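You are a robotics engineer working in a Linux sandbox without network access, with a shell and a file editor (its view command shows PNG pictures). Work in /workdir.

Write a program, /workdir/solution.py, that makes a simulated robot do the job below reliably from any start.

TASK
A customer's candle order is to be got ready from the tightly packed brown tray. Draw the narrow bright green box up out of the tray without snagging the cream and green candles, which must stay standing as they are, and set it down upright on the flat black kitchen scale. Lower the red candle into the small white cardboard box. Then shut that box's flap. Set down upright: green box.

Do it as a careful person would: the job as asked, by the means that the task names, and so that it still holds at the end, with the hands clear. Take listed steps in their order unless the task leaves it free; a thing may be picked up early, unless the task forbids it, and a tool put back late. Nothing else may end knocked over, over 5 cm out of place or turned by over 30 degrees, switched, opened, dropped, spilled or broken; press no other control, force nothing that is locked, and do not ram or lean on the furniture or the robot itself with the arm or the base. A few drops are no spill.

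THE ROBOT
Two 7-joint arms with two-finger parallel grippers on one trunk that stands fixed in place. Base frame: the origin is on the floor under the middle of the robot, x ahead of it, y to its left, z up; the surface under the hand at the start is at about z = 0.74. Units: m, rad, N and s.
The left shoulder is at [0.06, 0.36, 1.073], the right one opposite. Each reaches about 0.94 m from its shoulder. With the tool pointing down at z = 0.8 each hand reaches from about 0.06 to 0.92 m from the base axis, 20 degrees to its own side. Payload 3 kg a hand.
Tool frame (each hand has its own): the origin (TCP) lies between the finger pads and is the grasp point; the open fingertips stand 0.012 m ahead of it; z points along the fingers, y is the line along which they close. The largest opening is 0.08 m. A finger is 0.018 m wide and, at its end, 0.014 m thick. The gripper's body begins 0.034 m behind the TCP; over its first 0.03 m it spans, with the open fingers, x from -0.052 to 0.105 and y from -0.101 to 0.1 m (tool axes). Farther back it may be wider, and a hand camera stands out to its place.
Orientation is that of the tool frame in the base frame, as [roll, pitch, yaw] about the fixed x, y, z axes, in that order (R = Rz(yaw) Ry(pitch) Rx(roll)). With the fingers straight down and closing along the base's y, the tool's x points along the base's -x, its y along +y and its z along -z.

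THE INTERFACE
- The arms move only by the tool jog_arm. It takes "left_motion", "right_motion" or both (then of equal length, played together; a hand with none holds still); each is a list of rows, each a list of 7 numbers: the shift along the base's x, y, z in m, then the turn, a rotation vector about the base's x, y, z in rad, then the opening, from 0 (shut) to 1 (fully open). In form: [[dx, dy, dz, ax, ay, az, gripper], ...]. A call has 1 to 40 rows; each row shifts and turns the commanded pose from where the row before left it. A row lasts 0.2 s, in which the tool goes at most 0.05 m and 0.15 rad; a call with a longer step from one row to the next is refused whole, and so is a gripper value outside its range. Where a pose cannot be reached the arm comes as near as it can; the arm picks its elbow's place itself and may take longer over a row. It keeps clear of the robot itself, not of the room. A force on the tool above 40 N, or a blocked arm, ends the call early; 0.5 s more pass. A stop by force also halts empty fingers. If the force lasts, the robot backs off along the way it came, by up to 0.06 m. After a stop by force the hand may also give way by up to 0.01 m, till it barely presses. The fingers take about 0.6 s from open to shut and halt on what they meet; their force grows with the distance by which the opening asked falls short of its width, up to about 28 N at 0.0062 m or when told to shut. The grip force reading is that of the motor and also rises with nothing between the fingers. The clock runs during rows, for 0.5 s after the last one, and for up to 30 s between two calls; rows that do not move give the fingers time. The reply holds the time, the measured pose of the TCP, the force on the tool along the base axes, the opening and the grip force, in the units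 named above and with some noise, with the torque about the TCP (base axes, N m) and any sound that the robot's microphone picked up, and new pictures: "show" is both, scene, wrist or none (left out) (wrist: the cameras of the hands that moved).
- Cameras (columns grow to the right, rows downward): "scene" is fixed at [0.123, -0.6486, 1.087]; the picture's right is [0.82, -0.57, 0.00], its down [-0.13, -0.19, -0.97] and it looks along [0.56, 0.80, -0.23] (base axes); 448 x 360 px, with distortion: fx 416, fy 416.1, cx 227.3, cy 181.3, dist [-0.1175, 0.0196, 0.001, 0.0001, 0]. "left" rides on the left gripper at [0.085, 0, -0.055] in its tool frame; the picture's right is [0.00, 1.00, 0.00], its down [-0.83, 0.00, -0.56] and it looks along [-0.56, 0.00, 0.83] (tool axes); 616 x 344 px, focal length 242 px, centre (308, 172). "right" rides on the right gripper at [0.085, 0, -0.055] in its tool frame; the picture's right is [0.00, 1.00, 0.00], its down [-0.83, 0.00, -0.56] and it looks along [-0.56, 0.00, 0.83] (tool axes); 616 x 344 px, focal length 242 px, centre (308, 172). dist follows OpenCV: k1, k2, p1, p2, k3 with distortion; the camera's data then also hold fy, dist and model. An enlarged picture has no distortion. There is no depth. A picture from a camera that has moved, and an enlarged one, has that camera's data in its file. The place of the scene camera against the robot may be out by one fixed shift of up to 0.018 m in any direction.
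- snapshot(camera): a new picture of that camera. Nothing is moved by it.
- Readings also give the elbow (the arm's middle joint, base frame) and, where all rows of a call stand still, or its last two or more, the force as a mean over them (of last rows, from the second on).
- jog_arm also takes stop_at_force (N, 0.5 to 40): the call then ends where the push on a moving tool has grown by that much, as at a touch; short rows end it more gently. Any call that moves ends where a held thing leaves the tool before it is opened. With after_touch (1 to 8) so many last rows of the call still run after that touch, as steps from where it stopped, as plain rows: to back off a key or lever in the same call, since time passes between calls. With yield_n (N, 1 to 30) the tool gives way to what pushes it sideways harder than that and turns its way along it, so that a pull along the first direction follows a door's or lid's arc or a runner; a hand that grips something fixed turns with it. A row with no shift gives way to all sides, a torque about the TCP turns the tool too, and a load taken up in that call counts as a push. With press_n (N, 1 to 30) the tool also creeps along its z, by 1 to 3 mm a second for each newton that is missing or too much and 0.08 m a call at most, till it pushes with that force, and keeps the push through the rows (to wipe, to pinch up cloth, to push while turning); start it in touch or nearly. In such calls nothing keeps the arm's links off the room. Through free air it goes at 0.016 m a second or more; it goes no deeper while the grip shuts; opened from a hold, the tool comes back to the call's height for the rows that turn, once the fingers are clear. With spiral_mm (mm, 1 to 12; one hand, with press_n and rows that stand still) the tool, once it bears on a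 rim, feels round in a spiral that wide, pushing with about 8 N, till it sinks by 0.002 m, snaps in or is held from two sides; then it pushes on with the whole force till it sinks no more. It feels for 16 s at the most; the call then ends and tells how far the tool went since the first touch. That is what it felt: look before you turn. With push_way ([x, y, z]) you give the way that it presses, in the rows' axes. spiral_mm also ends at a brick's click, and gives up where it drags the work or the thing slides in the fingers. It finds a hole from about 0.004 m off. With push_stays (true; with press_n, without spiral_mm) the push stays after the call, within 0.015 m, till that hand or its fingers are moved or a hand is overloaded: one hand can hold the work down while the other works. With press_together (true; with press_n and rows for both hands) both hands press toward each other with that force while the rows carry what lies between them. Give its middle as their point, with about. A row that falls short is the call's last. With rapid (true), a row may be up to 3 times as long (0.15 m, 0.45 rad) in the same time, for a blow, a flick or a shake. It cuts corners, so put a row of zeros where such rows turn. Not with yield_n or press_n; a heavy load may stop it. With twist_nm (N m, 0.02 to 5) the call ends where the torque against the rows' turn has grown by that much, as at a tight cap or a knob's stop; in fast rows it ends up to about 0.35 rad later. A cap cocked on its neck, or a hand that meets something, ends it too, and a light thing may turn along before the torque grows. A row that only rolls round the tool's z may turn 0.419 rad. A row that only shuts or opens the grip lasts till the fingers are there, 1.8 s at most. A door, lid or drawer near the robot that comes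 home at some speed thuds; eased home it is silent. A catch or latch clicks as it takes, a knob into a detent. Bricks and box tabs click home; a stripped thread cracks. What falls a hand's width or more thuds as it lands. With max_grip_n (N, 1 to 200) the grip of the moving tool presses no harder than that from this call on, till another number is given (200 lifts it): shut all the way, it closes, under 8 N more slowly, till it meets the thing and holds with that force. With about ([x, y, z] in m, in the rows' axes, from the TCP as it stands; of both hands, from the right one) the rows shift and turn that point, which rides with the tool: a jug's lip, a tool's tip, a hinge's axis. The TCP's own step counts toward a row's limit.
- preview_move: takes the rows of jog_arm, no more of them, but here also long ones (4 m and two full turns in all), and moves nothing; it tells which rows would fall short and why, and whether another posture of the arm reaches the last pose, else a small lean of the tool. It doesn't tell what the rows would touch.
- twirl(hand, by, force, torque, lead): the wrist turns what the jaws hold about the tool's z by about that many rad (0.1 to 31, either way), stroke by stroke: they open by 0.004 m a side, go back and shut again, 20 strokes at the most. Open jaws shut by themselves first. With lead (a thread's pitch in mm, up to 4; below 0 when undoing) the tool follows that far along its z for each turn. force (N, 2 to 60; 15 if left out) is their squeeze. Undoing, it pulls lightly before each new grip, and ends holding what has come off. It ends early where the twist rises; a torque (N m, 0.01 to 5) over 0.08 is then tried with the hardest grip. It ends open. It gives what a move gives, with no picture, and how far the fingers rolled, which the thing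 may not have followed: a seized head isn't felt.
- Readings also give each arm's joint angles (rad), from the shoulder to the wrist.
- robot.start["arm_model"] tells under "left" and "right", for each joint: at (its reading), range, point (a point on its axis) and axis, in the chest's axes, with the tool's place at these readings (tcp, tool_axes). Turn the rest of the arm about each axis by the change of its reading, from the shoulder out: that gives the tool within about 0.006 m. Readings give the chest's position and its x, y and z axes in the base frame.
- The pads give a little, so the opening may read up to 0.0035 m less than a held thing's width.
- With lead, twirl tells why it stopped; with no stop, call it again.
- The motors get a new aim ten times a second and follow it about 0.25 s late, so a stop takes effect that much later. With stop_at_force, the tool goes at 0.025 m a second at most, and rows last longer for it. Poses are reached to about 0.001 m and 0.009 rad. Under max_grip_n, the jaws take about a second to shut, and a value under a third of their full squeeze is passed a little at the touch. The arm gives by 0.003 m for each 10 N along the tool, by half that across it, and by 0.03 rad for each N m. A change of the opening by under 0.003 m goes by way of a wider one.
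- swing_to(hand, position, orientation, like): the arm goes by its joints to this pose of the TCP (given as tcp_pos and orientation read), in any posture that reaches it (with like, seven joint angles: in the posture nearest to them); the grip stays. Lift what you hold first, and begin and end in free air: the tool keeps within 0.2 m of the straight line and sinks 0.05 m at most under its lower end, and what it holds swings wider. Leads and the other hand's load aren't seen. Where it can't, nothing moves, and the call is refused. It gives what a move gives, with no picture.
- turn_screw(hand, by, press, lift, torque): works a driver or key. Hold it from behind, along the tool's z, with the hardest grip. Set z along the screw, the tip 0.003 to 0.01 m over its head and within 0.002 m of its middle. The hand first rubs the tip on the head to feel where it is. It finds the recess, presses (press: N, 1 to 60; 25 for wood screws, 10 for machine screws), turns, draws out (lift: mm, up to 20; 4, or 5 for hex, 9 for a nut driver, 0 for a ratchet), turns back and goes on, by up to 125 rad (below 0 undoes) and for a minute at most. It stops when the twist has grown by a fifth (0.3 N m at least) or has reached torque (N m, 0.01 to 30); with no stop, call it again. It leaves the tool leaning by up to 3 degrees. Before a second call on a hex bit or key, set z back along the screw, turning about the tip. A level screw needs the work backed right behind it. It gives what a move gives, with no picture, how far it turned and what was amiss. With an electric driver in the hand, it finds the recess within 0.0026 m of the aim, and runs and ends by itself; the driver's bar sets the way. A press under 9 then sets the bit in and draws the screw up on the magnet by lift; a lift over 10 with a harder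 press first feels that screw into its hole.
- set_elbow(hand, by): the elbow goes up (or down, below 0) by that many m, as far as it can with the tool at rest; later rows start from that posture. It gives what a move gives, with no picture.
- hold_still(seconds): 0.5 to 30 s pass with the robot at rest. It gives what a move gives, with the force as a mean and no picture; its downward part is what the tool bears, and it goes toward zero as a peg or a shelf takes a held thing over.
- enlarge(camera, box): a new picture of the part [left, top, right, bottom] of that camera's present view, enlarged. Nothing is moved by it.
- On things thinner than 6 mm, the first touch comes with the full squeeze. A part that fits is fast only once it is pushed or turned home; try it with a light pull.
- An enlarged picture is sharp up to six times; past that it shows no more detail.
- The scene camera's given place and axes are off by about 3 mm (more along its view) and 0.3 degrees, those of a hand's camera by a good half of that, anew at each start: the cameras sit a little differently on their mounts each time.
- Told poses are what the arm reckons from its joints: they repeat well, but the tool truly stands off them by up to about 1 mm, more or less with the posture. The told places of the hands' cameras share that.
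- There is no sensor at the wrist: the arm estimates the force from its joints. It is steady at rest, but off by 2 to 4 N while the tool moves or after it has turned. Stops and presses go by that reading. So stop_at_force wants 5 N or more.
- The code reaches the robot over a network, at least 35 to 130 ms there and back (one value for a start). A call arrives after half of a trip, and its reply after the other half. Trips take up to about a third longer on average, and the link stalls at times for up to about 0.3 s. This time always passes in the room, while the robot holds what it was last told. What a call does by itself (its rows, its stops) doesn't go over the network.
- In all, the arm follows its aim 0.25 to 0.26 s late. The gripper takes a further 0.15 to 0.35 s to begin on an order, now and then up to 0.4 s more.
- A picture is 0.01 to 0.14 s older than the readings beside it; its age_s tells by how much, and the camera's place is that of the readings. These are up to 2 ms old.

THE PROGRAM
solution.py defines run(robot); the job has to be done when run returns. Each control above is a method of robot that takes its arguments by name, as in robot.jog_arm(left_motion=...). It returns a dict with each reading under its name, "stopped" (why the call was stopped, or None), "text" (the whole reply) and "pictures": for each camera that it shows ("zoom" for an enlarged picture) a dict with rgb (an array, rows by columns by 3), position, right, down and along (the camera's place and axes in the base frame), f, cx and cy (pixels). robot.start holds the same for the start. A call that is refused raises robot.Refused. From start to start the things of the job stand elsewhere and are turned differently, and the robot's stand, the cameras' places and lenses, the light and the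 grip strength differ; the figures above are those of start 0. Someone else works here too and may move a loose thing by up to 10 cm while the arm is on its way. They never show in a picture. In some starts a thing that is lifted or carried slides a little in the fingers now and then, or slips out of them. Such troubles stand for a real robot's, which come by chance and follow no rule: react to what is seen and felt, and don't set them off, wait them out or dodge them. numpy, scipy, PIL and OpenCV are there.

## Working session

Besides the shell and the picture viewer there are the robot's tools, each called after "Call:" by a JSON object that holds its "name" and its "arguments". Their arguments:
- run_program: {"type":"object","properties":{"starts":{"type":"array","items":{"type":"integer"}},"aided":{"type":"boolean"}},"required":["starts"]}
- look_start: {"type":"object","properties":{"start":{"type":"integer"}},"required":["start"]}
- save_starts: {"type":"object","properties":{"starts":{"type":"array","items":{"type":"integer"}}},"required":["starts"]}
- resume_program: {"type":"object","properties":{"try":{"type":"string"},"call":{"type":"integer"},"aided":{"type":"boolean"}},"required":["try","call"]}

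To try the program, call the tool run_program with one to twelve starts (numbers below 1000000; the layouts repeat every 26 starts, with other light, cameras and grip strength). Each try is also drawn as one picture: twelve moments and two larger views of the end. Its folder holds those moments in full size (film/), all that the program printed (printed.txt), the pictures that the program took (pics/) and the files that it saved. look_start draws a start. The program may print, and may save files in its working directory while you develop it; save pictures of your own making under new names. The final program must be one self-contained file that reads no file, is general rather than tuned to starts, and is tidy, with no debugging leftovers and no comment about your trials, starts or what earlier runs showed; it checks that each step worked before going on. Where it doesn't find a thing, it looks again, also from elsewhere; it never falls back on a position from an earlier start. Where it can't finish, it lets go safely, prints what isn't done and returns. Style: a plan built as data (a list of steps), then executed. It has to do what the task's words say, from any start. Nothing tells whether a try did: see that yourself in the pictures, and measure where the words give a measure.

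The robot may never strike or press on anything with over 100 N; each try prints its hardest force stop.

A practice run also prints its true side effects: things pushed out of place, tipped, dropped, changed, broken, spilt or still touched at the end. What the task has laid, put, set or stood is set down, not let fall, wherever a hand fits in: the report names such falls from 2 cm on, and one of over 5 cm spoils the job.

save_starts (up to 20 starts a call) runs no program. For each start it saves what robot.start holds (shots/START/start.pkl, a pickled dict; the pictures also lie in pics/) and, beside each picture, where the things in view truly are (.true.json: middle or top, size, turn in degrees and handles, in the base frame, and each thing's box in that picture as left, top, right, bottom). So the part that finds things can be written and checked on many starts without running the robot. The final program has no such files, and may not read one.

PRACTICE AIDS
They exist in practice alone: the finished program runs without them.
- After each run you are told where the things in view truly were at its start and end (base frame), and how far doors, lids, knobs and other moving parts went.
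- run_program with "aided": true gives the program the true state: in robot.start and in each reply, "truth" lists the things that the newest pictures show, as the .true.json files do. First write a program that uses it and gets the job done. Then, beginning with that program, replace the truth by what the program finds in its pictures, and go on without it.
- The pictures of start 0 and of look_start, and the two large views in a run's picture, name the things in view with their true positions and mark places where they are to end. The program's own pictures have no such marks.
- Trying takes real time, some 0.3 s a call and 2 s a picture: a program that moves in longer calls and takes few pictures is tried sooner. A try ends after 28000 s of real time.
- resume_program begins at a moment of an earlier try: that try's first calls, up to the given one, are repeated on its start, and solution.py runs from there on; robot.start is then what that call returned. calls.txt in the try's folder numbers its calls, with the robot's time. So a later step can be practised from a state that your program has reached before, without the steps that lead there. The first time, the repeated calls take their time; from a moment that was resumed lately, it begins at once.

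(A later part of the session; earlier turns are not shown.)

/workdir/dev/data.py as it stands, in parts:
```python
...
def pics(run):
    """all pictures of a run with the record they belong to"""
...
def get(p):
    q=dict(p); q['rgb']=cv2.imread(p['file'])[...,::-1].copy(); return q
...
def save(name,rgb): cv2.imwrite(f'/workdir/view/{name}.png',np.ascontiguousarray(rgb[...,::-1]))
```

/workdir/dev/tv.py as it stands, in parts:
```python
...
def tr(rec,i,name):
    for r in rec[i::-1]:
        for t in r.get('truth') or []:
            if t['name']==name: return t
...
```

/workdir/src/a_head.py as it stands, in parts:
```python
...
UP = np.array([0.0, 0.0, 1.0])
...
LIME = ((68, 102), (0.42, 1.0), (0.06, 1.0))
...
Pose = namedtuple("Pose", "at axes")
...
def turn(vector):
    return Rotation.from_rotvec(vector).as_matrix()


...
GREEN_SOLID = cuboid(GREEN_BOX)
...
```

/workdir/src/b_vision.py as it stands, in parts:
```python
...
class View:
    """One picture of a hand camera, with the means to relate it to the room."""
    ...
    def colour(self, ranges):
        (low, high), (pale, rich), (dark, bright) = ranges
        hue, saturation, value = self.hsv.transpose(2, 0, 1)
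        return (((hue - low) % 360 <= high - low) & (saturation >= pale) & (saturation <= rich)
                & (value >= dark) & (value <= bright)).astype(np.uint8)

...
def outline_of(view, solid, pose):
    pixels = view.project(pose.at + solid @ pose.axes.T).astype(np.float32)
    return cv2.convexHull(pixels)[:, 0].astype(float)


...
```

```bash
cd /workdir && cat src/b_vision.py
```

```text
# ---------------------------------------------------------------- pictures

class View:
    """One picture of a hand camera, with the means to relate it to the room."""

    FINGER_ROW = 232

    def __init__(self, picture):
        rgb = cv2.GaussianBlur(picture["rgb"].astype(np.float32) / 255, (0, 0), 0.6)
        self.position = np.asarray(picture["position"], float)
        lens = np.array([[picture["f"], 0, picture["cx"] - 0.5],
                         [0, picture["f"], picture["cy"] - 0.5], [0, 0, 1]])
        self.camera = lens @ np.array([picture["right"], picture["down"], picture["along"]])
        self.hsv = cv2.cvtColor(rgb, cv2.COLOR_RGB2HSV)
        self.shade = np.log(rgb.mean(axis=2) + 0.04)
        self.height, self.width = self.shade.shape
        self.clear = np.zeros_like(self.shade)
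        self.clear[:self.FINGER_ROW] = 1

    def colour(self, ranges):
        (low, high), (pale, rich), (dark, bright) = ranges
        hue, saturation, value = self.hsv.transpose(2, 0, 1)
        return (((hue - low) % 360 <= high - low) & (saturation >= pale) & (saturation <= rich)
                & (value >= dark) & (value <= bright)).astype(np.uint8)

    def project(self, points):
        p = (np.asarray(points) - self.position) @ self.camera.T
        return p[..., :2] / np.maximum(p[..., 2:], 0.004)

    def meet(self, pixel, z):
        """Where the pixel's ray meets the level z, or None."""
        ray = np.linalg.solve(self.camera, [pixel[0], pixel[1], 1.0])
        span = (z - self.position[2]) / min(ray[2], -1e-6)
        return self.position + span * ray if 0 < span < 2 else None

    def sample(self, image, pixels):
        pixels = pixels.astype(np.float32)
        return cv2.remap(image, pixels[None, :, 0], pixels[None, :, 1], cv2.INTER_LINEAR)[0]

    def flatten(self, image, spot, cells, step):
        """The image as a map of the spot's level: rows run along its yaw, columns to the left."""
        ahead, left = heading(spot.yaw) * step, heading(spot.yaw + np.pi / 2) * step
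        corner = spot.at - ahead * cells[0] - left * cells[1] - self.position
        warp = self.camera @ np.column_stack([left, ahead, corner])
        return cv2.warpPerspective(image.astype(np.float32), warp, (2 * cells[1] + 1, 2 * cells[0] + 1),
                                   flags=cv2.INTER_LINEAR | cv2.WARP_INVERSE_MAP)


def softened(contrast, scale=0.15):
    return contrast / (np.abs(contrast) + scale)


# ---------------------------------------------------------------- coloured solids

def outline_of(view, solid, pose):
    pixels = view.project(pose.at + solid @ pose.axes.T).astype(np.float32)
    return cv2.convexHull(pixels)[:, 0].astype(float)


def beyond(outline, points):
    """How far each point lies outside a convex outline, in pixels; below zero inside it."""
    sides = np.roll(outline, -1, axis=0) - outline
    normals = sides[:, ::-1] * (1, -1) / (np.linalg.norm(sides, axis=1, keepdims=True) + 1e-9)
    return (points @ normals.T - (normals * outline).sum(axis=1)).max(axis=1)


def blobs(view, colour, least=80):
    """The larger patches of a colour as masks, largest first."""
    mask = cv2.morphologyEx(view.colour(colour), cv2.MORPH_OPEN, np.ones((3, 3), np.uint8))
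    _, labels, stats, _ = cv2.connectedComponentsWithStats(mask)
    areas = stats[1:, cv2.CC_STAT_AREA]
    return [(labels == 1 + k).astype(np.uint8) for k in np.argsort(-areas)[:4] if areas[k] >= least]


def fit_solid(view, mask, solid, pose_of, start, firmness=0.0):
    """Lay a solid's outline round a patch, of which other things may hide parts.

    pose_of makes a pose from the numbers that are fitted. Returns the pose and the share of its
    outline in view that the patch's edge bears out.
    """
    contours, _ = cv2.findContours(mask, cv2.RETR_EXTERNAL, cv2.CHAIN_APPROX_NONE)
    edge = np.vstack(contours)[:, 0].astype(float)
    limits = np.array([view.width - 2, view.height - 2])
    edge = edge[((edge > 1) & (edge < limits)).all(axis=1)]
    start = numbers = np.asarray(start, float)
    if len(edge) < 20:
        return pose_of(start), 0.0
    points = edge[::max(1, len(edge) // 200)]

    def misfit(values, leeway):
        gap = beyond(outline_of(view, solid, pose_of(values)), points) + 0.5
        gap = gap / np.where(gap > 0, (1 + (gap / leeway) ** 2) ** 0.25, np.sqrt(1 + (gap / leeway) ** 2))
        return np.concatenate([gap, firmness * (values - start)])

    def slope(values, leeway):
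        return np.column_stack([(misfit(values + d, leeway) - misfit(values - d, leeway)) / 2e-4
                                for d in 1e-4 * np.eye(len(values))])

    for leeway in (10.0, 1.5):
        numbers = least_squares(misfit, numbers, slope, args=(leeway,), x_scale=0.01, max_nfev=15).x
    pose = pose_of(numbers)
    outline = outline_of(view, solid, pose)
    drawn = np.zeros_like(mask)
    cv2.polylines(drawn, [np.round(np.clip(outline, -1e4, 1e4)).astype(np.int32)], True, 1)
    gap = beyond(outline, edge) + 0.5
    tolerance = max(1.8, np.sqrt(mask.sum()) / 70)
    borne_out = (np.abs(gap) < tolerance).sum() - (gap > 2 * tolerance).sum()
    return pose, float(borne_out / max(drawn.sum(), len(edge) / 2, 1))


def find_solid(view, colour, solid, stances, least):
    """The best fit of a resting solid. A stance is (height of its middle, axes, yaws to try)."""
    best, quality = None, least
    for mask in blobs(view, colour):
        middle = np.argwhere(mask).mean(axis=0)[::-1]
        for z, axes, yaws in stances:
            guess = view.meet(middle, z)
            if guess is None or not within_reach(guess):
                continue

            def pose_of(v, z=z, axes=axes):
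                return Pose(at_height(v, z), turn(UP * v[2] * 10) @ axes)

            for yaw in yaws:
                pose, fit = fit_solid(view, mask, solid, pose_of, [guess[0], guess[1], yaw / 10], 1.0)
                if fit > quality:
                    best, quality = pose, fit
    find_solid.quality = quality
    return best


def within_reach(point):
    return 0.2 < point[0] < 1.0 and abs(point[1]) < 0.6


def find_green_box(view, floors=(TRAY_FLOOR, SCALE_TOP)):
    yaws = np.radians([-90, -45, 0, 45])
    return find_solid(view, LIME, GREEN_SOLID, [(z + GREEN_BOX[2] / 2, np.eye(3), yaws) for z in floors], 0.4)


def find_red_candle(view):
    standing = (TRAY_FLOOR + RED_HEIGHT / 2, np.eye(3), [0.0])
    lying = (TRAY_FLOOR + CANDLE_RADIUS, turn([0, np.pi / 2, 0]), np.radians([-90, -45, 0, 45]))
    return (find_solid(view, RED, RED_SOLID, [standing], 0.7)
            or find_solid(view, RED, RED_SOLID, [standing, lying], 0.4))


def find_held(view, colour, solid, tool, expected):
    """Pose of a thing between the pads, where it can slide and swivel but not go sideways."""
    patches = blobs(view, colour, 2000)
    if not patches:
        return None

    def pose_of(v):
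        swivel = turn(tool.axes[:, 1] * v[2] * 20)
        shift = tool.axes @ [v[0], 0.0, v[1]]
        return Pose(tool.at + swivel @ (expected.at - tool.at) + shift, swivel @ expected.axes)

    pose, fit = fit_solid(view, patches[0], solid, pose_of, np.zeros(3), 300.0)
    find_held.quality = fit
    return pose if fit > 0.35 else None


def find_candles(view, around):
    """Tops of the cream and the green candles near a point."""
    step, cells, tops = 0.002, (110, 110), []
    radius = CANDLE_RADIUS / step
    rows, columns = np.mgrid[-18:19, -18:19]
    distance = np.hypot(rows, columns) + 1e-6
    disc = (distance < radius - 2) / (distance < radius - 2).sum()
    ring = np.exp(-(distance - radius + 0.3) ** 2)
    for colour, z in ((CREAM, CREAM_TOP), (DARK_GREEN, GREEN_CANDLE_TOP)):
        spot = Spot(at_height(around, z), 0.0)
        filled = cv2.filter2D(view.flatten(view.colour(colour), spot, cells, step), -1, disc)
        shade = view.flatten(view.shade, spot, cells, step)
        ahead, left = np.gradient(shade)
        strength = np.hypot(ahead, left) + 1e-6
        weight = softened(strength, 0.04) / strength ** 2
        rim = sum(cv2.filter2D(part * weight, -1, ring * facing / distance ** 2 / ring.sum()) for part, facing in (
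            (ahead ** 2 - left ** 2, rows ** 2 - columns ** 2), (2 * ahead * left, 2 * rows * columns)))
        score = rim * (filled > 0.8)
        while score.max() > 0.25:
            row, column = np.unravel_index(score.argmax(), score.shape)
            tops.append(spot.at + step * np.array([row - cells[0], column - cells[1], 0]))
            find_candles.q.append(score.max())
            cv2.circle(score, (int(column), int(row)), int(1.7 * radius), 0, -1)
    return tops
find_candles.q=[]


# ---------------------------------------------------------------- the scale and the white box

def side_contrasts(view, usable, spot, size, leeway, step):
    """For a rectangle tried all round the spot: by how much each side is darker within than without."""
    span = int(round(leeway / step))
    half = np.round(size / 2 / step).astype(int)
    gap = max(1, int(round(0.0012 / step)))
    cells = half + span + gap
    shade = view.flatten(view.shade, spot, cells, step)
    valid = view.flatten(usable, spot, cells, step) > 0.99
    sides = []
    for axis in (0, 1):
        rise = softened(np.roll(shade, -gap, axis) - np.roll(shade, gap, axis))
        rise *= np.roll(valid, -gap, axis) & np.roll(valid, gap, axis)
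        length = int(0.85 * half[1 - axis]) * 2 + 1
        rise = cv2.blur(rise, (length, 1) if axis == 0 else (1, length))
        for sign in (-1, 1):
            row, column = cells + sign * half * (np.arange(2) == axis)
            sides.append(sign * rise[row - span:row + span + 1, column - span:column + span + 1])
    return np.array(sides)


def best_rectangle(view, usable, at, yaws, size, leeway, step, weights):
    best, quality = None, -1.0
    for yaw in yaws:
        sides = side_contrasts(view, usable, Spot(at, yaw), size, leeway, step)
        score = np.tensordot(weights, np.sqrt(np.maximum(sides, 0) + 0.01), 1) / sum(weights)
        if score.max() > quality:
            row, column = np.array(np.unravel_index(score.argmax(), score.shape)) - len(score) // 2
            middle = at + step * (row * heading(yaw) + column * heading(yaw + np.pi / 2))
            best, quality = Spot(middle, yaw), float(score.max())
    return best, quality


def find_rectangle(view, usable, size, z, near, weights=(1, 1, 1, 1)):
    """A dark rectangle at the level z: anywhere on the table, or about where it was."""
    if near is None:
        at, yaws, leeway = np.array([0.6, 0.0, z]), np.radians(np.arange(-90, 90, 2.5)), 0.5
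    else:
        at, yaws, leeway = at_height(near.at, z), near.yaw + np.radians(np.arange(-40, 41, 2)), 0.13
    spot, _ = best_rectangle(view, usable, at, yaws, size, leeway, 0.002, weights)
    yaws = spot.yaw + np.radians(np.arange(-2.4, 2.5, 0.4))
    return best_rectangle(view, usable, spot.at, yaws, size, 0.004, 0.0005, weights)


def unhidden(view):
    """The part of the picture that neither the fingers nor a carried thing cover."""
    carried = cv2.dilate(view.colour(LIME) | view.colour(RED), np.ones((5, 5), np.uint8))
    return view.clear * (1 - carried)


def find_scale(view, near=None):
    spot, quality = find_rectangle(view, unhidden(view), SCALE, SCALE_TOP, near)
    find_scale.quality = quality
    return spot if quality > 0.6 else None


def flap_contrast(view, box, angle):
    """How well the picture bears out the free edges of a flap that stands at this angle."""
    across = heading(box.yaw + np.pi / 2) * BOX_OPENING[1] / 2
    hinge = hinge_of(box)
    lip = hinge + FLAP_LENGTH * (heading(box.yaw) * np.cos(angle) + UP * np.sin(angle))
    shares, usable, found = np.linspace(0.08, 0.92, 24)[:, None], unhidden(view), []
    for a, b in ((lip - across, lip + across), (hinge - across, lip - across), (hinge + across, lip + across)):
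        pixels = view.project(a + shares * (b - a))
        along = (pixels[-1] - pixels[0]) / (np.linalg.norm(pixels[-1] - pixels[0]) + 1e-9)
        normal = along[::-1] * (1, -1)
        profile = np.array([view.sample(view.shade, pixels + k * normal) for k in range(-3, 4)])
        rise = softened(profile[2:] - profile[:-2], 0.08) * view.sample(usable, pixels)
        found.append(np.abs(rise).mean(axis=1).max())
    return (2 * found[0] + found[1] + found[2]) / 4


def hinge_of(box):
    return at_height(box.at - heading(box.yaw) * HINGE_BACK, HINGE_HEIGHT)


def flap_angle(view, box):
    """The flap's angle (zero is shut) and how clearly it shows."""
    angles = np.radians(np.arange(0, 151, 2))
    contrasts = [flap_contrast(view, box, angle) for angle in angles]
    return angles[np.argmax(contrasts)], max(contrasts)


def find_white_box(view, near=None):
    """The middle of the open box's rim; its yaw points from the hinge across the opening."""
    usable = unhidden(view) * view.colour(NEUTRAL)
    weights = (1, 1, 1, 1) if near is None else (0.3, 1.5, 1, 1)
    spot, quality = find_rectangle(view, usable, BOX_OPENING, BOX_RIM, near, weights)
    find_white_box.quality = quality
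    if quality < 0.58:
        return None
    if near is None:
        spot = max(spot, Spot(spot.at, spot.yaw + np.pi), key=lambda box: flap_angle(view, box)[1])
    return spot
```

```bash
cd /workdir && cat dev/exp3.py dev/lib0.py dev/tv.py dev/t1.py dev/data.py dev/common.py
```

```text
UP=np.array([0,0,1.0])
class Log:
    def __init__(s,robot):
        s.robot=robot; s.start=robot.start; s.Refused=robot.Refused; s.known={}; s.rec=[]; s.n=0; s.f=open('log.txt','w'); s.note(robot.start,'start')
    def note(s,r,name):
        tr=r.get('truth') or []
        creams=[t for t in tr if t['name'] in('cream pillar candle','green pillar candle')]
        for t in creams:
            if not any(np.hypot(*(np.array(t['centre'])-o['centre'])[:2])<0.03 for o in s.known.get('others',[])): s.known.setdefault('others',[]).append(t)
        line=[]
        for t in tr:
            if t['name'] in('box of tea lights','red pillar candle','kitchen scale','small white box','small white box front flap'):
                old=s.known.get(t['name'])
                key=lambda q:(q['centre'],q.get('yaw'),q.get('tilt'),q.get('now'))
                if old is None or key(old)!=key(t): line.append((t['name'][-9:],key(t)))
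                s.known[t['name']]=t
        heard=[l for l in r['text'].split('\n') if 'heard' in l]
        print(s.n,name,r.get('time'),r.get('stopped') or '',heard or '',line or '',file=s.f,flush=True)
        s.rec.append({k:(v if k!='pictures' else {c:{kk:vv for kk,vv in p.items() if kk!='rgb'} for c,p in v.items()}) for k,v in r.items() if k!='text'})
        pickle.dump(s.rec,open('rec.pkl','wb'))
    def __getattr__(s,name):
        fn=getattr(s.robot,name)
        def call(**k):
            r=fn(**k); s.n+=1; s.note(r,name); return r
        return call
def unit(a): return np.array([np.cos(a),np.sin(a),0])
def margin(h,p,R):
    sh=np.array([0.06,0.36 if h=='left' else -0.36,1.073]); d=p-0.207*R[:,2]-sh; a=d@R[:,2]
    return 0.7194-np.hypot(np.sqrt(d@d-a*a)-0.088,a)
def handpts():
    P=[]
    for x in np.linspace(-0.02,0.02,5):
        for y in np.linspace(-0.102,0.102,21): P+= [(x,y,-0.034),(x,y,-0.05)]
    for x in (-0.03,-0.041,-0.052):
        for y in (-0.016,0,0.016): P.append((x,y,-0.043))
    for x,z in ((0.075,-0.06),(0.085,-0.053),(0.094,-0.047),(0.102,-0.058),(0.11,-0.07)):
        for y in (-0.013,0,0.013): P.append((x,y,z))
    for x in (-0.01,0,0.01):
        for sg in (-1,1):
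            for y,z in ((0.055,0.012),(0.055,-0.006),(0.061,-0.015),(0.067,-0.024),(0.067,-0.034)): P.append((x,sg*y,z))
    return np.array(P)
def clearance(p,R,others):
    P=p+handpts()@R.T; c=1
    for o in others:
        dr=np.hypot(*(P[:,:2]-o['centre'][:2]).T)-0.03; dz=P[:,2]-o['foot_top_z'][1]
        c=min(c,np.where((dr>0)&(dz>0),np.hypot(dr,dz),np.maximum(dr,dz)).min())
    return c
def run(robot):
    global print
    robot=Log(robot); K=robot.known
    import builtins
    print=lambda *a,**k: builtins.print(*a,**{'file':robot.f,**k})
    b=B(robot)
    for h in ('left','right'):
        p,_=b.pose(h); b.go(h,[min(p[0],0.47),p[1],1.17])
    b.go('left',[0.46,0.2,1.15],down(np.pi,0.35),show='wrist')
    b.go('right',[0.5,-0.17,1.15],down(np.pi,0.35),show='both')
    # green
    for k in range(3):
        g=K['box of tea lights']; c=np.array(g['centre']); psi=np.radians(g['yaw'])
        if np.sin(psi)>0: psi+=np.pi
        for lean in np.radians([0,5,10,15,20,25,30]):
            R=down(psi,-lean); depth=0.034*np.cos(lean)-0.02*np.sin(lean)-0.006
            p=np.array([c[0],c[1],0.909-depth])
            if min(margin('right',p,R),margin('right',p+UP*0.13,R))>0.02: break
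        print('green lean',lean,depth)
        b.go('right',p+UP*0.13+unit(psi)*0.02,R,show='wrist')
        b.go('right',p+UP*0.045,R,step=0.03,show='wrist')
        if np.allclose(K['box of tea lights']['centre'],c,atol=0.003): break
    b.go('right',p,R,step=0.005,stop_at_force=8)
    b.grip('right',0,n=5,show='wrist')
    b.go('right',p+UP*0.02,R,step=0.005,show='wrist')
    b.go('right',p+UP*0.13,R,step=0.01,show='wrist')
    b.last=robot.hold_still(seconds=0.6); print('weight',b.last['right_wrist_force'],b.last['right_ft_torque'],b.last['right_opening'])
    b.snap('left')
    s=K['kitchen scale']; q=np.array([s['centre'][0],s['centre'][1],p[2]+0.014])
    b.go('right',[q[0],q[1],p[2]+0.13],R,step=0.025,show='wrist')
    b.snap('left')
    s=K['kitchen scale']; q=np.array([s['centre'][0],s['centre'][1],p[2]+0.014])
    b.go('right',q+UP*0.025,R,step=0.02,show='wrist')
    b.snap('left')
    b.go('right',q-UP*0.005,R,step=0.003,stop_at_force=6,show='wrist')
    b.grip('right',1,n=5)
    b.go('right',q+UP*0.14+unit(psi)*0.02,R,step=0.025,show='wrist')
    b.go('right',[0.42,-0.3,1.12],down(np.pi,0.35),show='wrist')
    # red
    lean=np.radians(15)
    for k in range(3):
        c=np.array(K['red pillar candle']['centre'])
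        b.go('left',[c[0]-0.06,c[1],1.0],down(np.pi,0.1),show='wrist')
        c=np.array(K['red pillar candle']['centre']); p=np.array([c[0],c[1],0.814-0.012])
        best=max(np.radians(np.arange(120,241,2)),key=lambda a:min(clearance(p,down(a,-lean),K['others']),0.02)-0.002*abs(a-np.pi))
        R=down(best,-lean); print('red psi',np.degrees(best),clearance(p,R,K['others']),margin('left',p,R))
        b.go('left',p+UP*0.12,R,show='wrist')
        b.go('left',p+UP*0.05,R,step=0.025,show='wrist')
        if np.allclose(K['red pillar candle']['centre'],c,atol=0.003): break
    b.go('left',p,R,step=0.005,stop_at_force=8,show='wrist')
    b.grip('left',0,n=5,show='wrist')
    b.go('left',p+UP*0.02,R,step=0.005,show='wrist')
    b.go('left',p+UP*0.13,R,step=0.015,show='wrist')
    b.last=robot.hold_still(seconds=0.6); print('weight',b.last['left_wrist_force'],b.last['left_ft_torque'],b.last['left_opening'])
    b.snap('right')
    def boxpose():
        f=K['small white box front flap']; ax=f['axis']; yaw=np.arctan2(ax[0],-ax[1]); return np.array(f['pivot']),yaw
    piv,yaw=boxpose(); u=unit(yaw); q=piv+u*0.0445; q[2]=p[2]-0.001
    a=q+u*0.05; a[2]=p[2]+0.13
    b.go('left',(p+UP*0.13+a)/2,down((best+yaw)/2,-lean),step=0.025)
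    R=down(yaw,-lean)
    b.go('left',a,R,step=0.025,show='wrist'); b.snap('right')
    piv,yaw=boxpose(); u=unit(yaw); q=piv+u*0.0445; q[2]=p[2]-0.001; R=down(yaw,-lean)
    b.go('left',q+UP*0.1,R,step=0.02,show='wrist'); b.snap('right')
    b.go('left',q-UP*0.004,R,step=0.004,stop_at_force=6,show='both')
    b.grip('left',0.9,n=5,show='wrist')
    b.go('left',q+UP*0.12,R,step=0.015,show='wrist')
    b.go('left',q+UP*0.2,down(yaw+np.pi/2,0),g=0.5)
    b.go('left',q+UP*0.2-u*0.02,down(yaw+np.pi,0.5),show='wrist')
    piv,yaw=boxpose(); u=unit(yaw); R=down(np.pi+yaw)
    b.go('left',piv-u*0.04+UP*0.12,R,show='wrist')
    b.go('left',piv-u*0.04+UP*0.067,R,show='wrist')
    b.go('left',piv-u*0.012+UP*0.067,R,step=0.008)
    for a in (70,50,30,15,5):
        a=np.radians(a); d=u*np.cos(a)+UP*np.sin(a); n=-u*np.sin(a)+UP*np.cos(a)
        c=piv+d*0.056+n*0.003
        b.go('left',c-u*0.009+UP*0.012,R,step=0.005)
    p,_=b.pose('left')
    b.go('left',p-UP*0.012,R,step=0.001,stop_at_force=5)
    b.go('left',p+UP*0.04,R,step=0.01)
    b.go('left',p+UP*0.17,down(np.pi+yaw,0.5),g=1,show='both')
    b.snap('right')
import numpy as np, cv2, pickle, time
from scipy.spatial.transform import Rotation as Rot

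def down(yaw, lean=0.0, roll=0.0):
    """tool x points along yaw; lean>0 tips the fingers toward tool x"""
    x=np.array([np.cos(yaw),np.sin(yaw),0]); z=np.array([0,0,-1.0]); y=np.cross(z,x)
    return np.column_stack([x,y,z])@Rot.from_rotvec([0,lean,0]).as_matrix()@Rot.from_rotvec([roll,0,0]).as_matrix()

class B:
    def __init__(s,robot):
        s.r=robot; s.last=robot.start; s.g={'left':1.0,'right':1.0}; s.n=0
    def pose(s,h):
        return np.array(s.last[h+'_tcp_pos']),Rot.from_euler('xyz',s.last[h+'_orientation']).as_matrix()
    def rows(s,h,p,R,step=0.04,turn=0.13,g=None):
        p0,R0=s.pose(h); d=np.array(p)-p0
        w=Rot.from_matrix((R0 if R is None else R)@R0.T).as_rotvec()
        n=max(1,int(np.ceil(max(np.linalg.norm(d)/step,np.linalg.norm(w)/turn))))
        if g is not None: s.g[h]=g
        return [[*map(float,d/n),*map(float,w/n),s.g[h]]]*n
    def go(s,h,p,R=None,step=0.04,turn=0.13,g=None,**k):
        rows=s.rows(h,p,R,step,turn,g)
        for i in range(0,len(rows),40):
            s.last=s.r.jog_arm(**{h+'_motion':rows[i:i+40]},**k)
            if s.last['stopped']: break
        q,Rq=s.pose(h)
        print('go',h,np.round(p,4),'err',np.round(q-p,4),'ang',None if R is None else round(float(np.linalg.norm(Rot.from_matrix(R@Rq.T).as_rotvec())),4),'F',s.last[h+'_wrist_force'],'open',s.last[h+'_opening'],'t',s.last['time'],s.last['stopped'],s.sound())
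        return s.last
    def sound(s):
        return [l for l in s.last['text'].split('\n') if 'sound' in l.lower() or 'hear' in l.lower()]
    def grip(s,h,g,n=4,**k):
        s.g[h]=g
        s.last=s.r.jog_arm(**{h+'_motion':[[0,0,0,0,0,0,g]]*n},**k)
        print('grip',h,g,s.last[h+'_opening'],s.last[h+'_grip_force'],s.last[h+'_wrist_force'],s.last['stopped'])
    def snap(s,c):
        r=s.r.snapshot(camera=c); s.truth=r.get('truth'); return r
def find(tr,name):
    for t in tr:
        if t['name']==name: return t
import sys,time; sys.path.insert(0,'/workdir/dev')
from data import *
exec(open('/workdir/src/a_head.py').read()+open('/workdir/src/b_vision.py').read())
def tr(rec,i,name):
    for r in rec[i::-1]:
        for t in r.get('truth') or []:
            if t['name']==name: return t
def mm(d): return np.round(np.array(d)*1000,1).tolist()
exec(open('/workdir/dev/tv.py').read())
from collections import defaultdict
S=defaultdict(list)
for d in sorted(glob.glob('/workdir/runs/006_*')):
    run=d.split('/')[-1]; P,rec=pics(run)
    for p in P:
        c,cam=p['call'],p['cam']
        if cam=='scene': continue
        v=View(get(p)); t0=time.time()
        if cam=='right' and c in(0,4,5,6,19,20):
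            t=tr(rec,c,'box of tea lights'); g=find_green_box(v)
            S['green',c].append([*mm(g.at-t['centre']),np.degrees(wrapped(yaw_of(g.axes[:,0])-np.radians(t['yaw']),np.pi)),find_solid.quality,time.time()-t0] if g else [np.nan]*6)
        if cam=='left' and c in(3,14,21,22,23):
            t=tr(rec,c,'red pillar candle'); g=find_red_candle(v)
            S['red',c].append([*mm(g.at-t['centre']),g.axes[2,2],find_solid.quality,time.time()-t0] if g else [np.nan]*6)
        if (cam,c) in(('right',8),('right',10),('right',15),('left',25),('left',27),('left',31),('left',33)) and rec[c][cam+'_opening']>0.03:
            name='box of tea lights' if cam=='right' else 'red pillar candle'; t=tr(rec,c,name)
            tool=Pose(np.array(rec[c][cam+'_tcp_pos']),Rotation.from_euler('xyz',rec[c][cam+'_orientation']).as_matrix())
            ex=Pose(tool.at-UP*(0.05 if cam=='right' else 0.02)+tool.axes[:,0]*0.003,turn(tool.axes[:,1]*0.05)@turn(UP*yaw_of(tool.axes[:,0])))
            g=find_held(v,LIME if cam=='right' else RED,GREEN_SOLID if cam=='right' else RED_SOLID,tool,ex)
            S['held',cam,c].append([*mm(g.at-t['centre']),np.degrees(np.arccos(g.axes[2,2])),find_held.quality,time.time()-t0] if g else [np.nan]*6)
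for k,v in S.items():
    v=np.array(v); print(k,len(v),'none',np.isnan(v[:,0]).sum(),'mean',np.round(np.nanmean(v,0),2),'maxabs',np.round(np.nanmax(np.abs(v[:,:4]),0),1),'minq',np.round(np.nanmin(v[:,4]),2))
import pickle, json, glob, os, numpy as np, cv2
def pics(run):
    """all pictures of a run with the record they belong to"""
    d=f'/workdir/runs/{run}'; rec=pickle.load(open(d+'/rec.pkl','rb'))
    files={}
    for f in sorted(glob.glob(d+'/pics/*.png')):
        files.setdefault(f.split('_')[-1][:-4],[]).append(f)
    out=[]; k={}
    for i,r in enumerate(rec):
        for c,p in (r.get('pictures') or {}).items():
            f=files[c][k.get(c,0)]; k[c]=k.get(c,0)+1
            q=dict(p); q['file']=f; q['call']=i; q['cam']=c; q['rec']=r; out.append(q)
    return out,rec
def get(p):
    q=dict(p); q['rgb']=cv2.imread(p['file'])[...,::-1].copy(); return q
def project(p,P):
    d=np.asarray(P)-p['position']; z=d@p['along']
    return np.stack([p['cx']+p['f']*(d@p['right'])/z-0.5,p['cy']+p['f']*(d@p['down'])/z-0.5],-1)
def rect(p,z,x0,x1,y0,y1,res):
    X,Y=np.meshgrid(np.arange(x0,x1,res),np.arange(y0,y1,res),indexing='ij')
    uv=project(p,np.stack([X,Y,np.full_like(X,z)],-1)).astype('f4')
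    return cv2.remap(p['rgb'],uv[...,0],uv[...,1],cv2.INTER_LINEAR)
def save(name,rgb): cv2.imwrite(f'/workdir/view/{name}.png',np.ascontiguousarray(rgb[...,::-1]))
import pickle, json, glob, numpy as np, cv2
def load(s): return pickle.load(open(f'/workdir/shots/{s}/start.pkl','rb'))
def truth(s):
    out={}
    for c in ('scene','right','left'):
        try: d=json.load(open(f'/workdir/shots/{s}/pics/000_{c}.true.json'))
        except FileNotFoundError: continue
        seen={}
        for t in d['things']:
            n=t['name']; k=seen.get(n,0); seen[n]=k+1
            out.setdefault(n if k==0 else f'{n}#{k}',t)
    return out
def save(name,rgb): cv2.imwrite(f'/workdir/view/{name}.png',np.ascontiguousarray(rgb[...,::-1]))
```

```bash
cd /workdir && cat > dev/ov.py <<'E'
exec(open('/workdir/dev/tv.py').read())
def overlay(p,v,colour,outlines=()):
    im=get(p)['rgb'].copy(); m=v.colour(colour)
    cs,_=cv2.findContours(m,cv2.RETR_LIST,cv2.CHAIN_APPROX_NONE)
    cv2.drawContours(im,cs,-1,(255,0,255),1)
    for o,c in outlines: cv2.polylines(im,[np.round(np.clip(o,-1e4,1e4)).astype(np.int32)],True,c,1)
    return im
def grid(ims,cols):
    while len(ims)%cols: ims.append(np.zeros_like(ims[0]))
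    return np.vstack([np.hstack(ims[i:i+cols]) for i in range(0,len(ims),cols)])
if __name__=='__main__':
    ims=[]
    for run in ('006_start1','006_start7','006_start9'):
        P,rec=pics(run)
        for p in P:
            if p['cam']=='right' and p['call'] in(4,5,6):
                v=View(get(p)); t=tr(rec,p['call'],'box of tea lights')
                o=outline_of(v,GREEN_SOLID,Pose(np.array(t['centre']),turn(UP*np.radians(t['yaw']))))
                ims.append(overlay(p,v,LIME,[(o,(0,255,255))]))
    save('m',grid(ims,3))
E
python3 dev/ov.py
```

```text
(no output)
```

View /workdir/view/m.png

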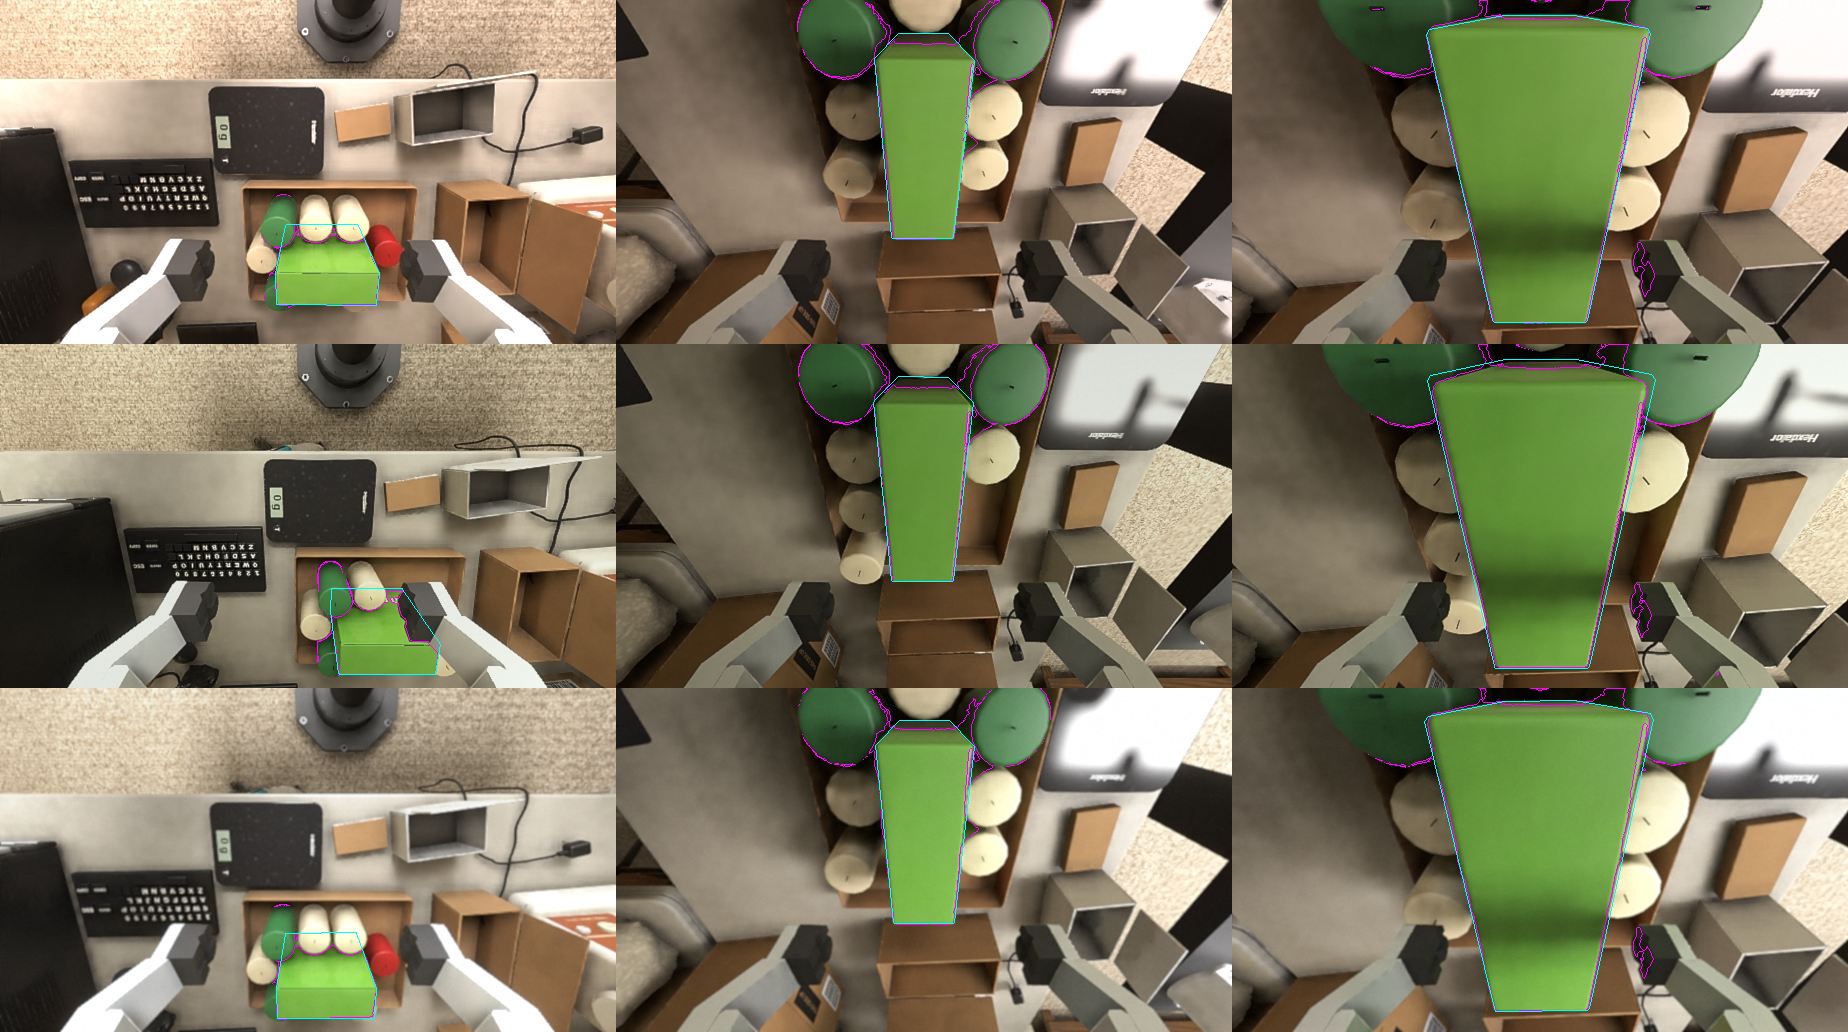

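```bash
cd /workdir && cat > dev/t2.py <<'E'
exec(open('/workdir/dev/tv.py').read())
for d in sorted(glob.glob('/workdir/runs/006_*')):
    run=d.split('/')[-1]; P,rec=pics(run)
    for p in P:
        if p['cam']=='right' and p['call'] in(4,5,10):
            v=View(get(p)); t=tr(rec,p['call'],'box of tea lights')
            o=outline_of(v,GREEN_SOLID,Pose(np.array(t['centre']),turn(UP*np.radians(t['yaw']))))
            m=np.zeros(v.shade.shape,np.uint8); cv2.fillPoly(m,[np.round(np.clip(o,-1e4,1e4)).astype(np.int32)],1)
            ins=cv2.erode(m,np.ones((7,7),np.uint8))&v.colour(((55,130),(0.3,1),(0.03,1)))
            out=(1-cv2.dilate(m,np.ones((9,9),np.uint8)))&v.colour(LIME)
            f=lambda k:' '.join('%s[%s]'%(n,' '.join(('%.0f' if n=='H' else '%.2f')%x for x in np.percentile(v.hsv[...,i][k>0],[3,25,50,75,97]))) for i,n in enumerate('HSV')) if k.sum() else '-'
            print(run[4:],p['call'],'in',f(ins),'| out',out.sum(),f(out))
E
python3 dev/t2.py
```

```text
start1 4 in H[79 86 87 87 91] S[0.47 0.59 0.62 0.63 0.66] V[0.35 0.70 0.73 0.81 0.89] | out 37 H[69 74 87 96 101] S[0.42 0.43 0.44 0.49 0.56] V[0.12 0.16 0.23 0.44 0.51]
start1 5 in H[79 88 88 88 89] S[0.53 0.57 0.59 0.60 0.62] V[0.40 0.61 0.63 0.64 0.65] | out 1233 H[69 75 81 92 101] S[0.42 0.45 0.51 0.64 0.79] V[0.09 0.12 0.16 0.20 0.29]
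start1 10 in H[81 87 88 88 89] S[0.42 0.55 0.59 0.61 0.63] V[0.37 0.47 0.50 0.52 0.61] | out 985 H[70 82 85 88 91] S[0.43 0.47 0.50 0.53 0.57] V[0.13 0.25 0.27 0.28 0.44]
start10 4 in H[84 89 89 90 116] S[0.44 0.60 0.62 0.64 0.67] V[0.34 0.59 0.62 0.70 0.75] | out 44 H[69 78 87 92 101] S[0.42 0.43 0.47 0.51 0.61] V[0.09 0.13 0.17 0.19 0.34]
start10 5 in H[81 90 90 91 91] S[0.53 0.58 0.60 0.61 0.63] V[0.28 0.50 0.51 0.52 0.54] | out 1555 H[69 73 81 90 100] S[0.43 0.49 0.58 0.68 0.80] V[0.07 0.10 0.14 0.21 0.34]
start10 10 in H[84 90 91 91 92] S[0.41 0.54 0.59 0.62 0.64] V[0.31 0.40 0.42 0.44 0.51] | out 1298 H[73 87 89 90 93] S[0.42 0.44 0.48 0.53 0.65] V[0.08 0.19 0.22 0.26 0.59]
start17 4 in H[82 88 89 89 95] S[0.45 0.61 0.63 0.64 0.67] V[0.37 0.63 0.67 0.78 0.83] | out 77 H[69 82 92 97 102] S[0.42 0.43 0.44 0.46 0.58] V[0.11 0.18 0.21 0.36 0.47]
start17 5 in H[83 90 90 90 91] S[0.52 0.58 0.59 0.60 0.62] V[0.49 0.69 0.71 0.72 0.75] | out 1446 H[69 74 81 91 101] S[0.42 0.47 0.55 0.63 0.74] V[0.09 0.14 0.19 0.34 0.50]
start17 10 in H[83 90 90 91 91] S[0.42 0.55 0.59 0.62 0.64] V[0.24 0.46 0.49 0.51 0.58] | out 2452 H[74 85 88 90 95] S[0.43 0.47 0.51 0.56 0.63] V[0.15 0.24 0.49 0.51 0.56]
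start18 4 in H[75 81 82 83 94] S[0.49 0.63 0.65 0.66 0.68] V[0.34 0.62 0.63 0.70 0.76] | out 386 H[71 86 94 99 102] S[0.42 0.44 0.46 0.48 0.56] V[0.15 0.23 0.33 0.40 0.47]
start18 5 in H[73 82 83 83 84] S[0.53 0.60 0.62 0.63 0.65] V[0.40 0.57 0.58 0.59 0.61] | out 3009 H[71 88 97 100 102] S[0.43 0.48 0.52 0.55 0.76] V[0.09 0.17 0.19 0.23 0.36]
start18 10 in H[72 83 83 84 84] S[0.50 0.60 0.62 0.64 0.66] V[0.43 0.54 0.58 0.60 0.64] | out 3650 H[73 96 98 100 102] S[0.44 0.50 0.52 0.53 0.71] V[0.10 0.18 0.20 0.22 0.31]
start2 4 in H[82 88 89 89 106] S[0.45 0.61 0.63 0.64 0.66] V[0.42 0.79 0.81 0.90 0.96] | out 75 H[71 80 89 99 102] S[0.42 0.43 0.45 0.48 0.54] V[0.14 0.20 0.27 0.43 0.57]
start2 5 in H[80 90 90 91 91] S[0.49 0.58 0.60 0.61 0.63] V[0.41 0.69 0.71 0.72 0.75] | out 1054 H[70 78 84 94 101] S[0.42 0.45 0.49 0.58 0.76] V[0.09 0.14 0.18 0.24 0.34]
start2 10 in H[83 90 90 91 92] S[0.42 0.55 0.60 0.62 0.64] V[0.33 0.49 0.52 0.56 0.67] | out 669 H[71 86 91 93 99] S[0.43 0.46 0.52 0.57 0.61] V[0.12 0.19 0.29 0.32 0.36]
start23 4 in H[85 88 89 89 109] S[0.46 0.62 0.64 0.65 0.67] V[0.42 0.66 0.69 0.78 0.82] | out 108 H[73 84 94 99 101] S[0.42 0.43 0.44 0.48 0.56] V[0.12 0.18 0.23 0.36 0.46]
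start23 5 in H[80 90 90 90 91] S[0.51 0.59 0.61 0.62 0.64] V[0.40 0.60 0.61 0.63 0.65] | out 1285 H[70 78 85 94 101] S[0.43 0.47 0.52 0.63 0.79] V[0.08 0.12 0.15 0.19 0.29]
start23 10 in H[82 89 90 90 91] S[0.42 0.55 0.60 0.63 0.65] V[0.28 0.42 0.44 0.47 0.56] | out 605 H[69 82 87 89 98] S[0.42 0.49 0.53 0.57 0.62] V[0.12 0.17 0.20 0.22 0.28]
start4 4 in H[80 89 90 90 119] S[0.44 0.59 0.61 0.63 0.66] V[0.35 0.72 0.76 0.81 0.91] | out 68 H[71 79 89 96 101] S[0.42 0.43 0.44 0.46 0.48] V[0.15 0.18 0.24 0.26 0.33]
start4 5 in H[81 90 91 91 91] S[0.46 0.58 0.59 0.61 0.62] V[0.43 0.67 0.69 0.69 0.72] | out 1123 H[69 76 82 93 101] S[0.42 0.46 0.50 0.60 0.73] V[0.08 0.12 0.15 0.20 0.30]
start4 10 in H[83 90 91 91 92] S[0.44 0.55 0.59 0.62 0.64] V[0.33 0.46 0.48 0.50 0.57] | out 480 H[69 77 87 91 98] S[0.43 0.48 0.51 0.55 0.59] V[0.10 0.14 0.22 0.25 0.35]
start7 4 in H[82 90 91 91 118] S[0.44 0.61 0.63 0.65 0.68] V[0.27 0.60 0.64 0.68 0.75] | out 134 H[69 78 90 95 101] S[0.42 0.44 0.46 0.48 0.56] V[0.11 0.19 0.23 0.27 0.33]
start7 5 in H[81 91 92 92 92] S[0.51 0.60 0.61 0.62 0.64] V[0.31 0.55 0.57 0.58 0.60] | out 1232 H[69 77 84 93 101] S[0.43 0.47 0.52 0.63 0.79] V[0.07 0.10 0.14 0.18 0.25]
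start7 10 in H[84 90 91 92 93] S[0.44 0.56 0.60 0.63 0.65] V[0.30 0.43 0.45 0.47 0.54] | out 655 H[70 82 88 91 99] S[0.43 0.47 0.52 0.58 0.64] V[0.08 0.14 0.19 0.23 0.30]
start8 4 in H[73 85 86 86 112] S[0.46 0.61 0.63 0.65 0.68] V[0.25 0.62 0.71 0.74 0.85] | out 174 H[71 81 91 98 101] S[0.42 0.44 0.46 0.48 0.60] V[0.13 0.23 0.29 0.34 0.45]
start8 5 in H[77 86 86 86 87] S[0.50 0.60 0.61 0.62 0.64] V[0.39 0.61 0.63 0.64 0.66] | out 1260 H[69 76 87 97 102] S[0.43 0.46 0.51 0.56 0.78] V[0.09 0.13 0.17 0.22 0.31]
start8 10 in H[78 85 86 87 88] S[0.46 0.57 0.61 0.63 0.65] V[0.28 0.41 0.45 0.48 0.56] | out 541 H[70 80 88 90 101] S[0.43 0.48 0.59 0.61 0.64] V[0.11 0.16 0.26 0.29 0.33]
start9 4 in H[86 91 91 92 98] S[0.44 0.58 0.61 0.62 0.65] V[0.40 0.71 0.74 0.83 0.90] | out 22 H[69 78 83 93 100] S[0.42 0.43 0.45 0.49 0.51] V[0.12 0.12 0.15 0.16 0.19]
start9 5 in H[83 93 93 93 94] S[0.46 0.56 0.57 0.59 0.61] V[0.42 0.67 0.69 0.72 0.75] | out 872 H[69 76 83 91 101] S[0.42 0.45 0.52 0.62 0.71] V[0.08 0.12 0.15 0.19 0.32]
start9 10 in H[85 92 93 94 95] S[0.41 0.53 0.58 0.61 0.63] V[0.30 0.43 0.45 0.48 0.56] | out 611 H[71 87 92 94 96] S[0.42 0.47 0.51 0.53 0.56] V[0.10 0.16 0.26 0.27 0.33]
```

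```bash
cd /workdir && cat > dev/t3.py <<'E'
__name__='x'; exec(open('/workdir/dev/ov.py').read())
ims=[]
for run in ('006_start1','006_start7','006_start23'):
    P,rec=pics(run)
    for p in P:
        if (p['cam'],p['call']) in(('right',10),('right',19),('left',31)):
            g=p['cam']=='right'
            v=View(get(p)); t=tr(rec,p['call'],'box of tea lights' if g else 'red pillar candle')
            o=outline_of(v,GREEN_SOLID if g else RED_SOLID,Pose(np.array(t['centre']),turn(UP*np.radians(t.get('yaw',0)))))
            ims.append(overlay(p,v,LIME if g else RED,[(o,(0,255,255))]))
save('m',grid(ims,3))
E
python3 dev/t3.py
```

```text
(no output)
```

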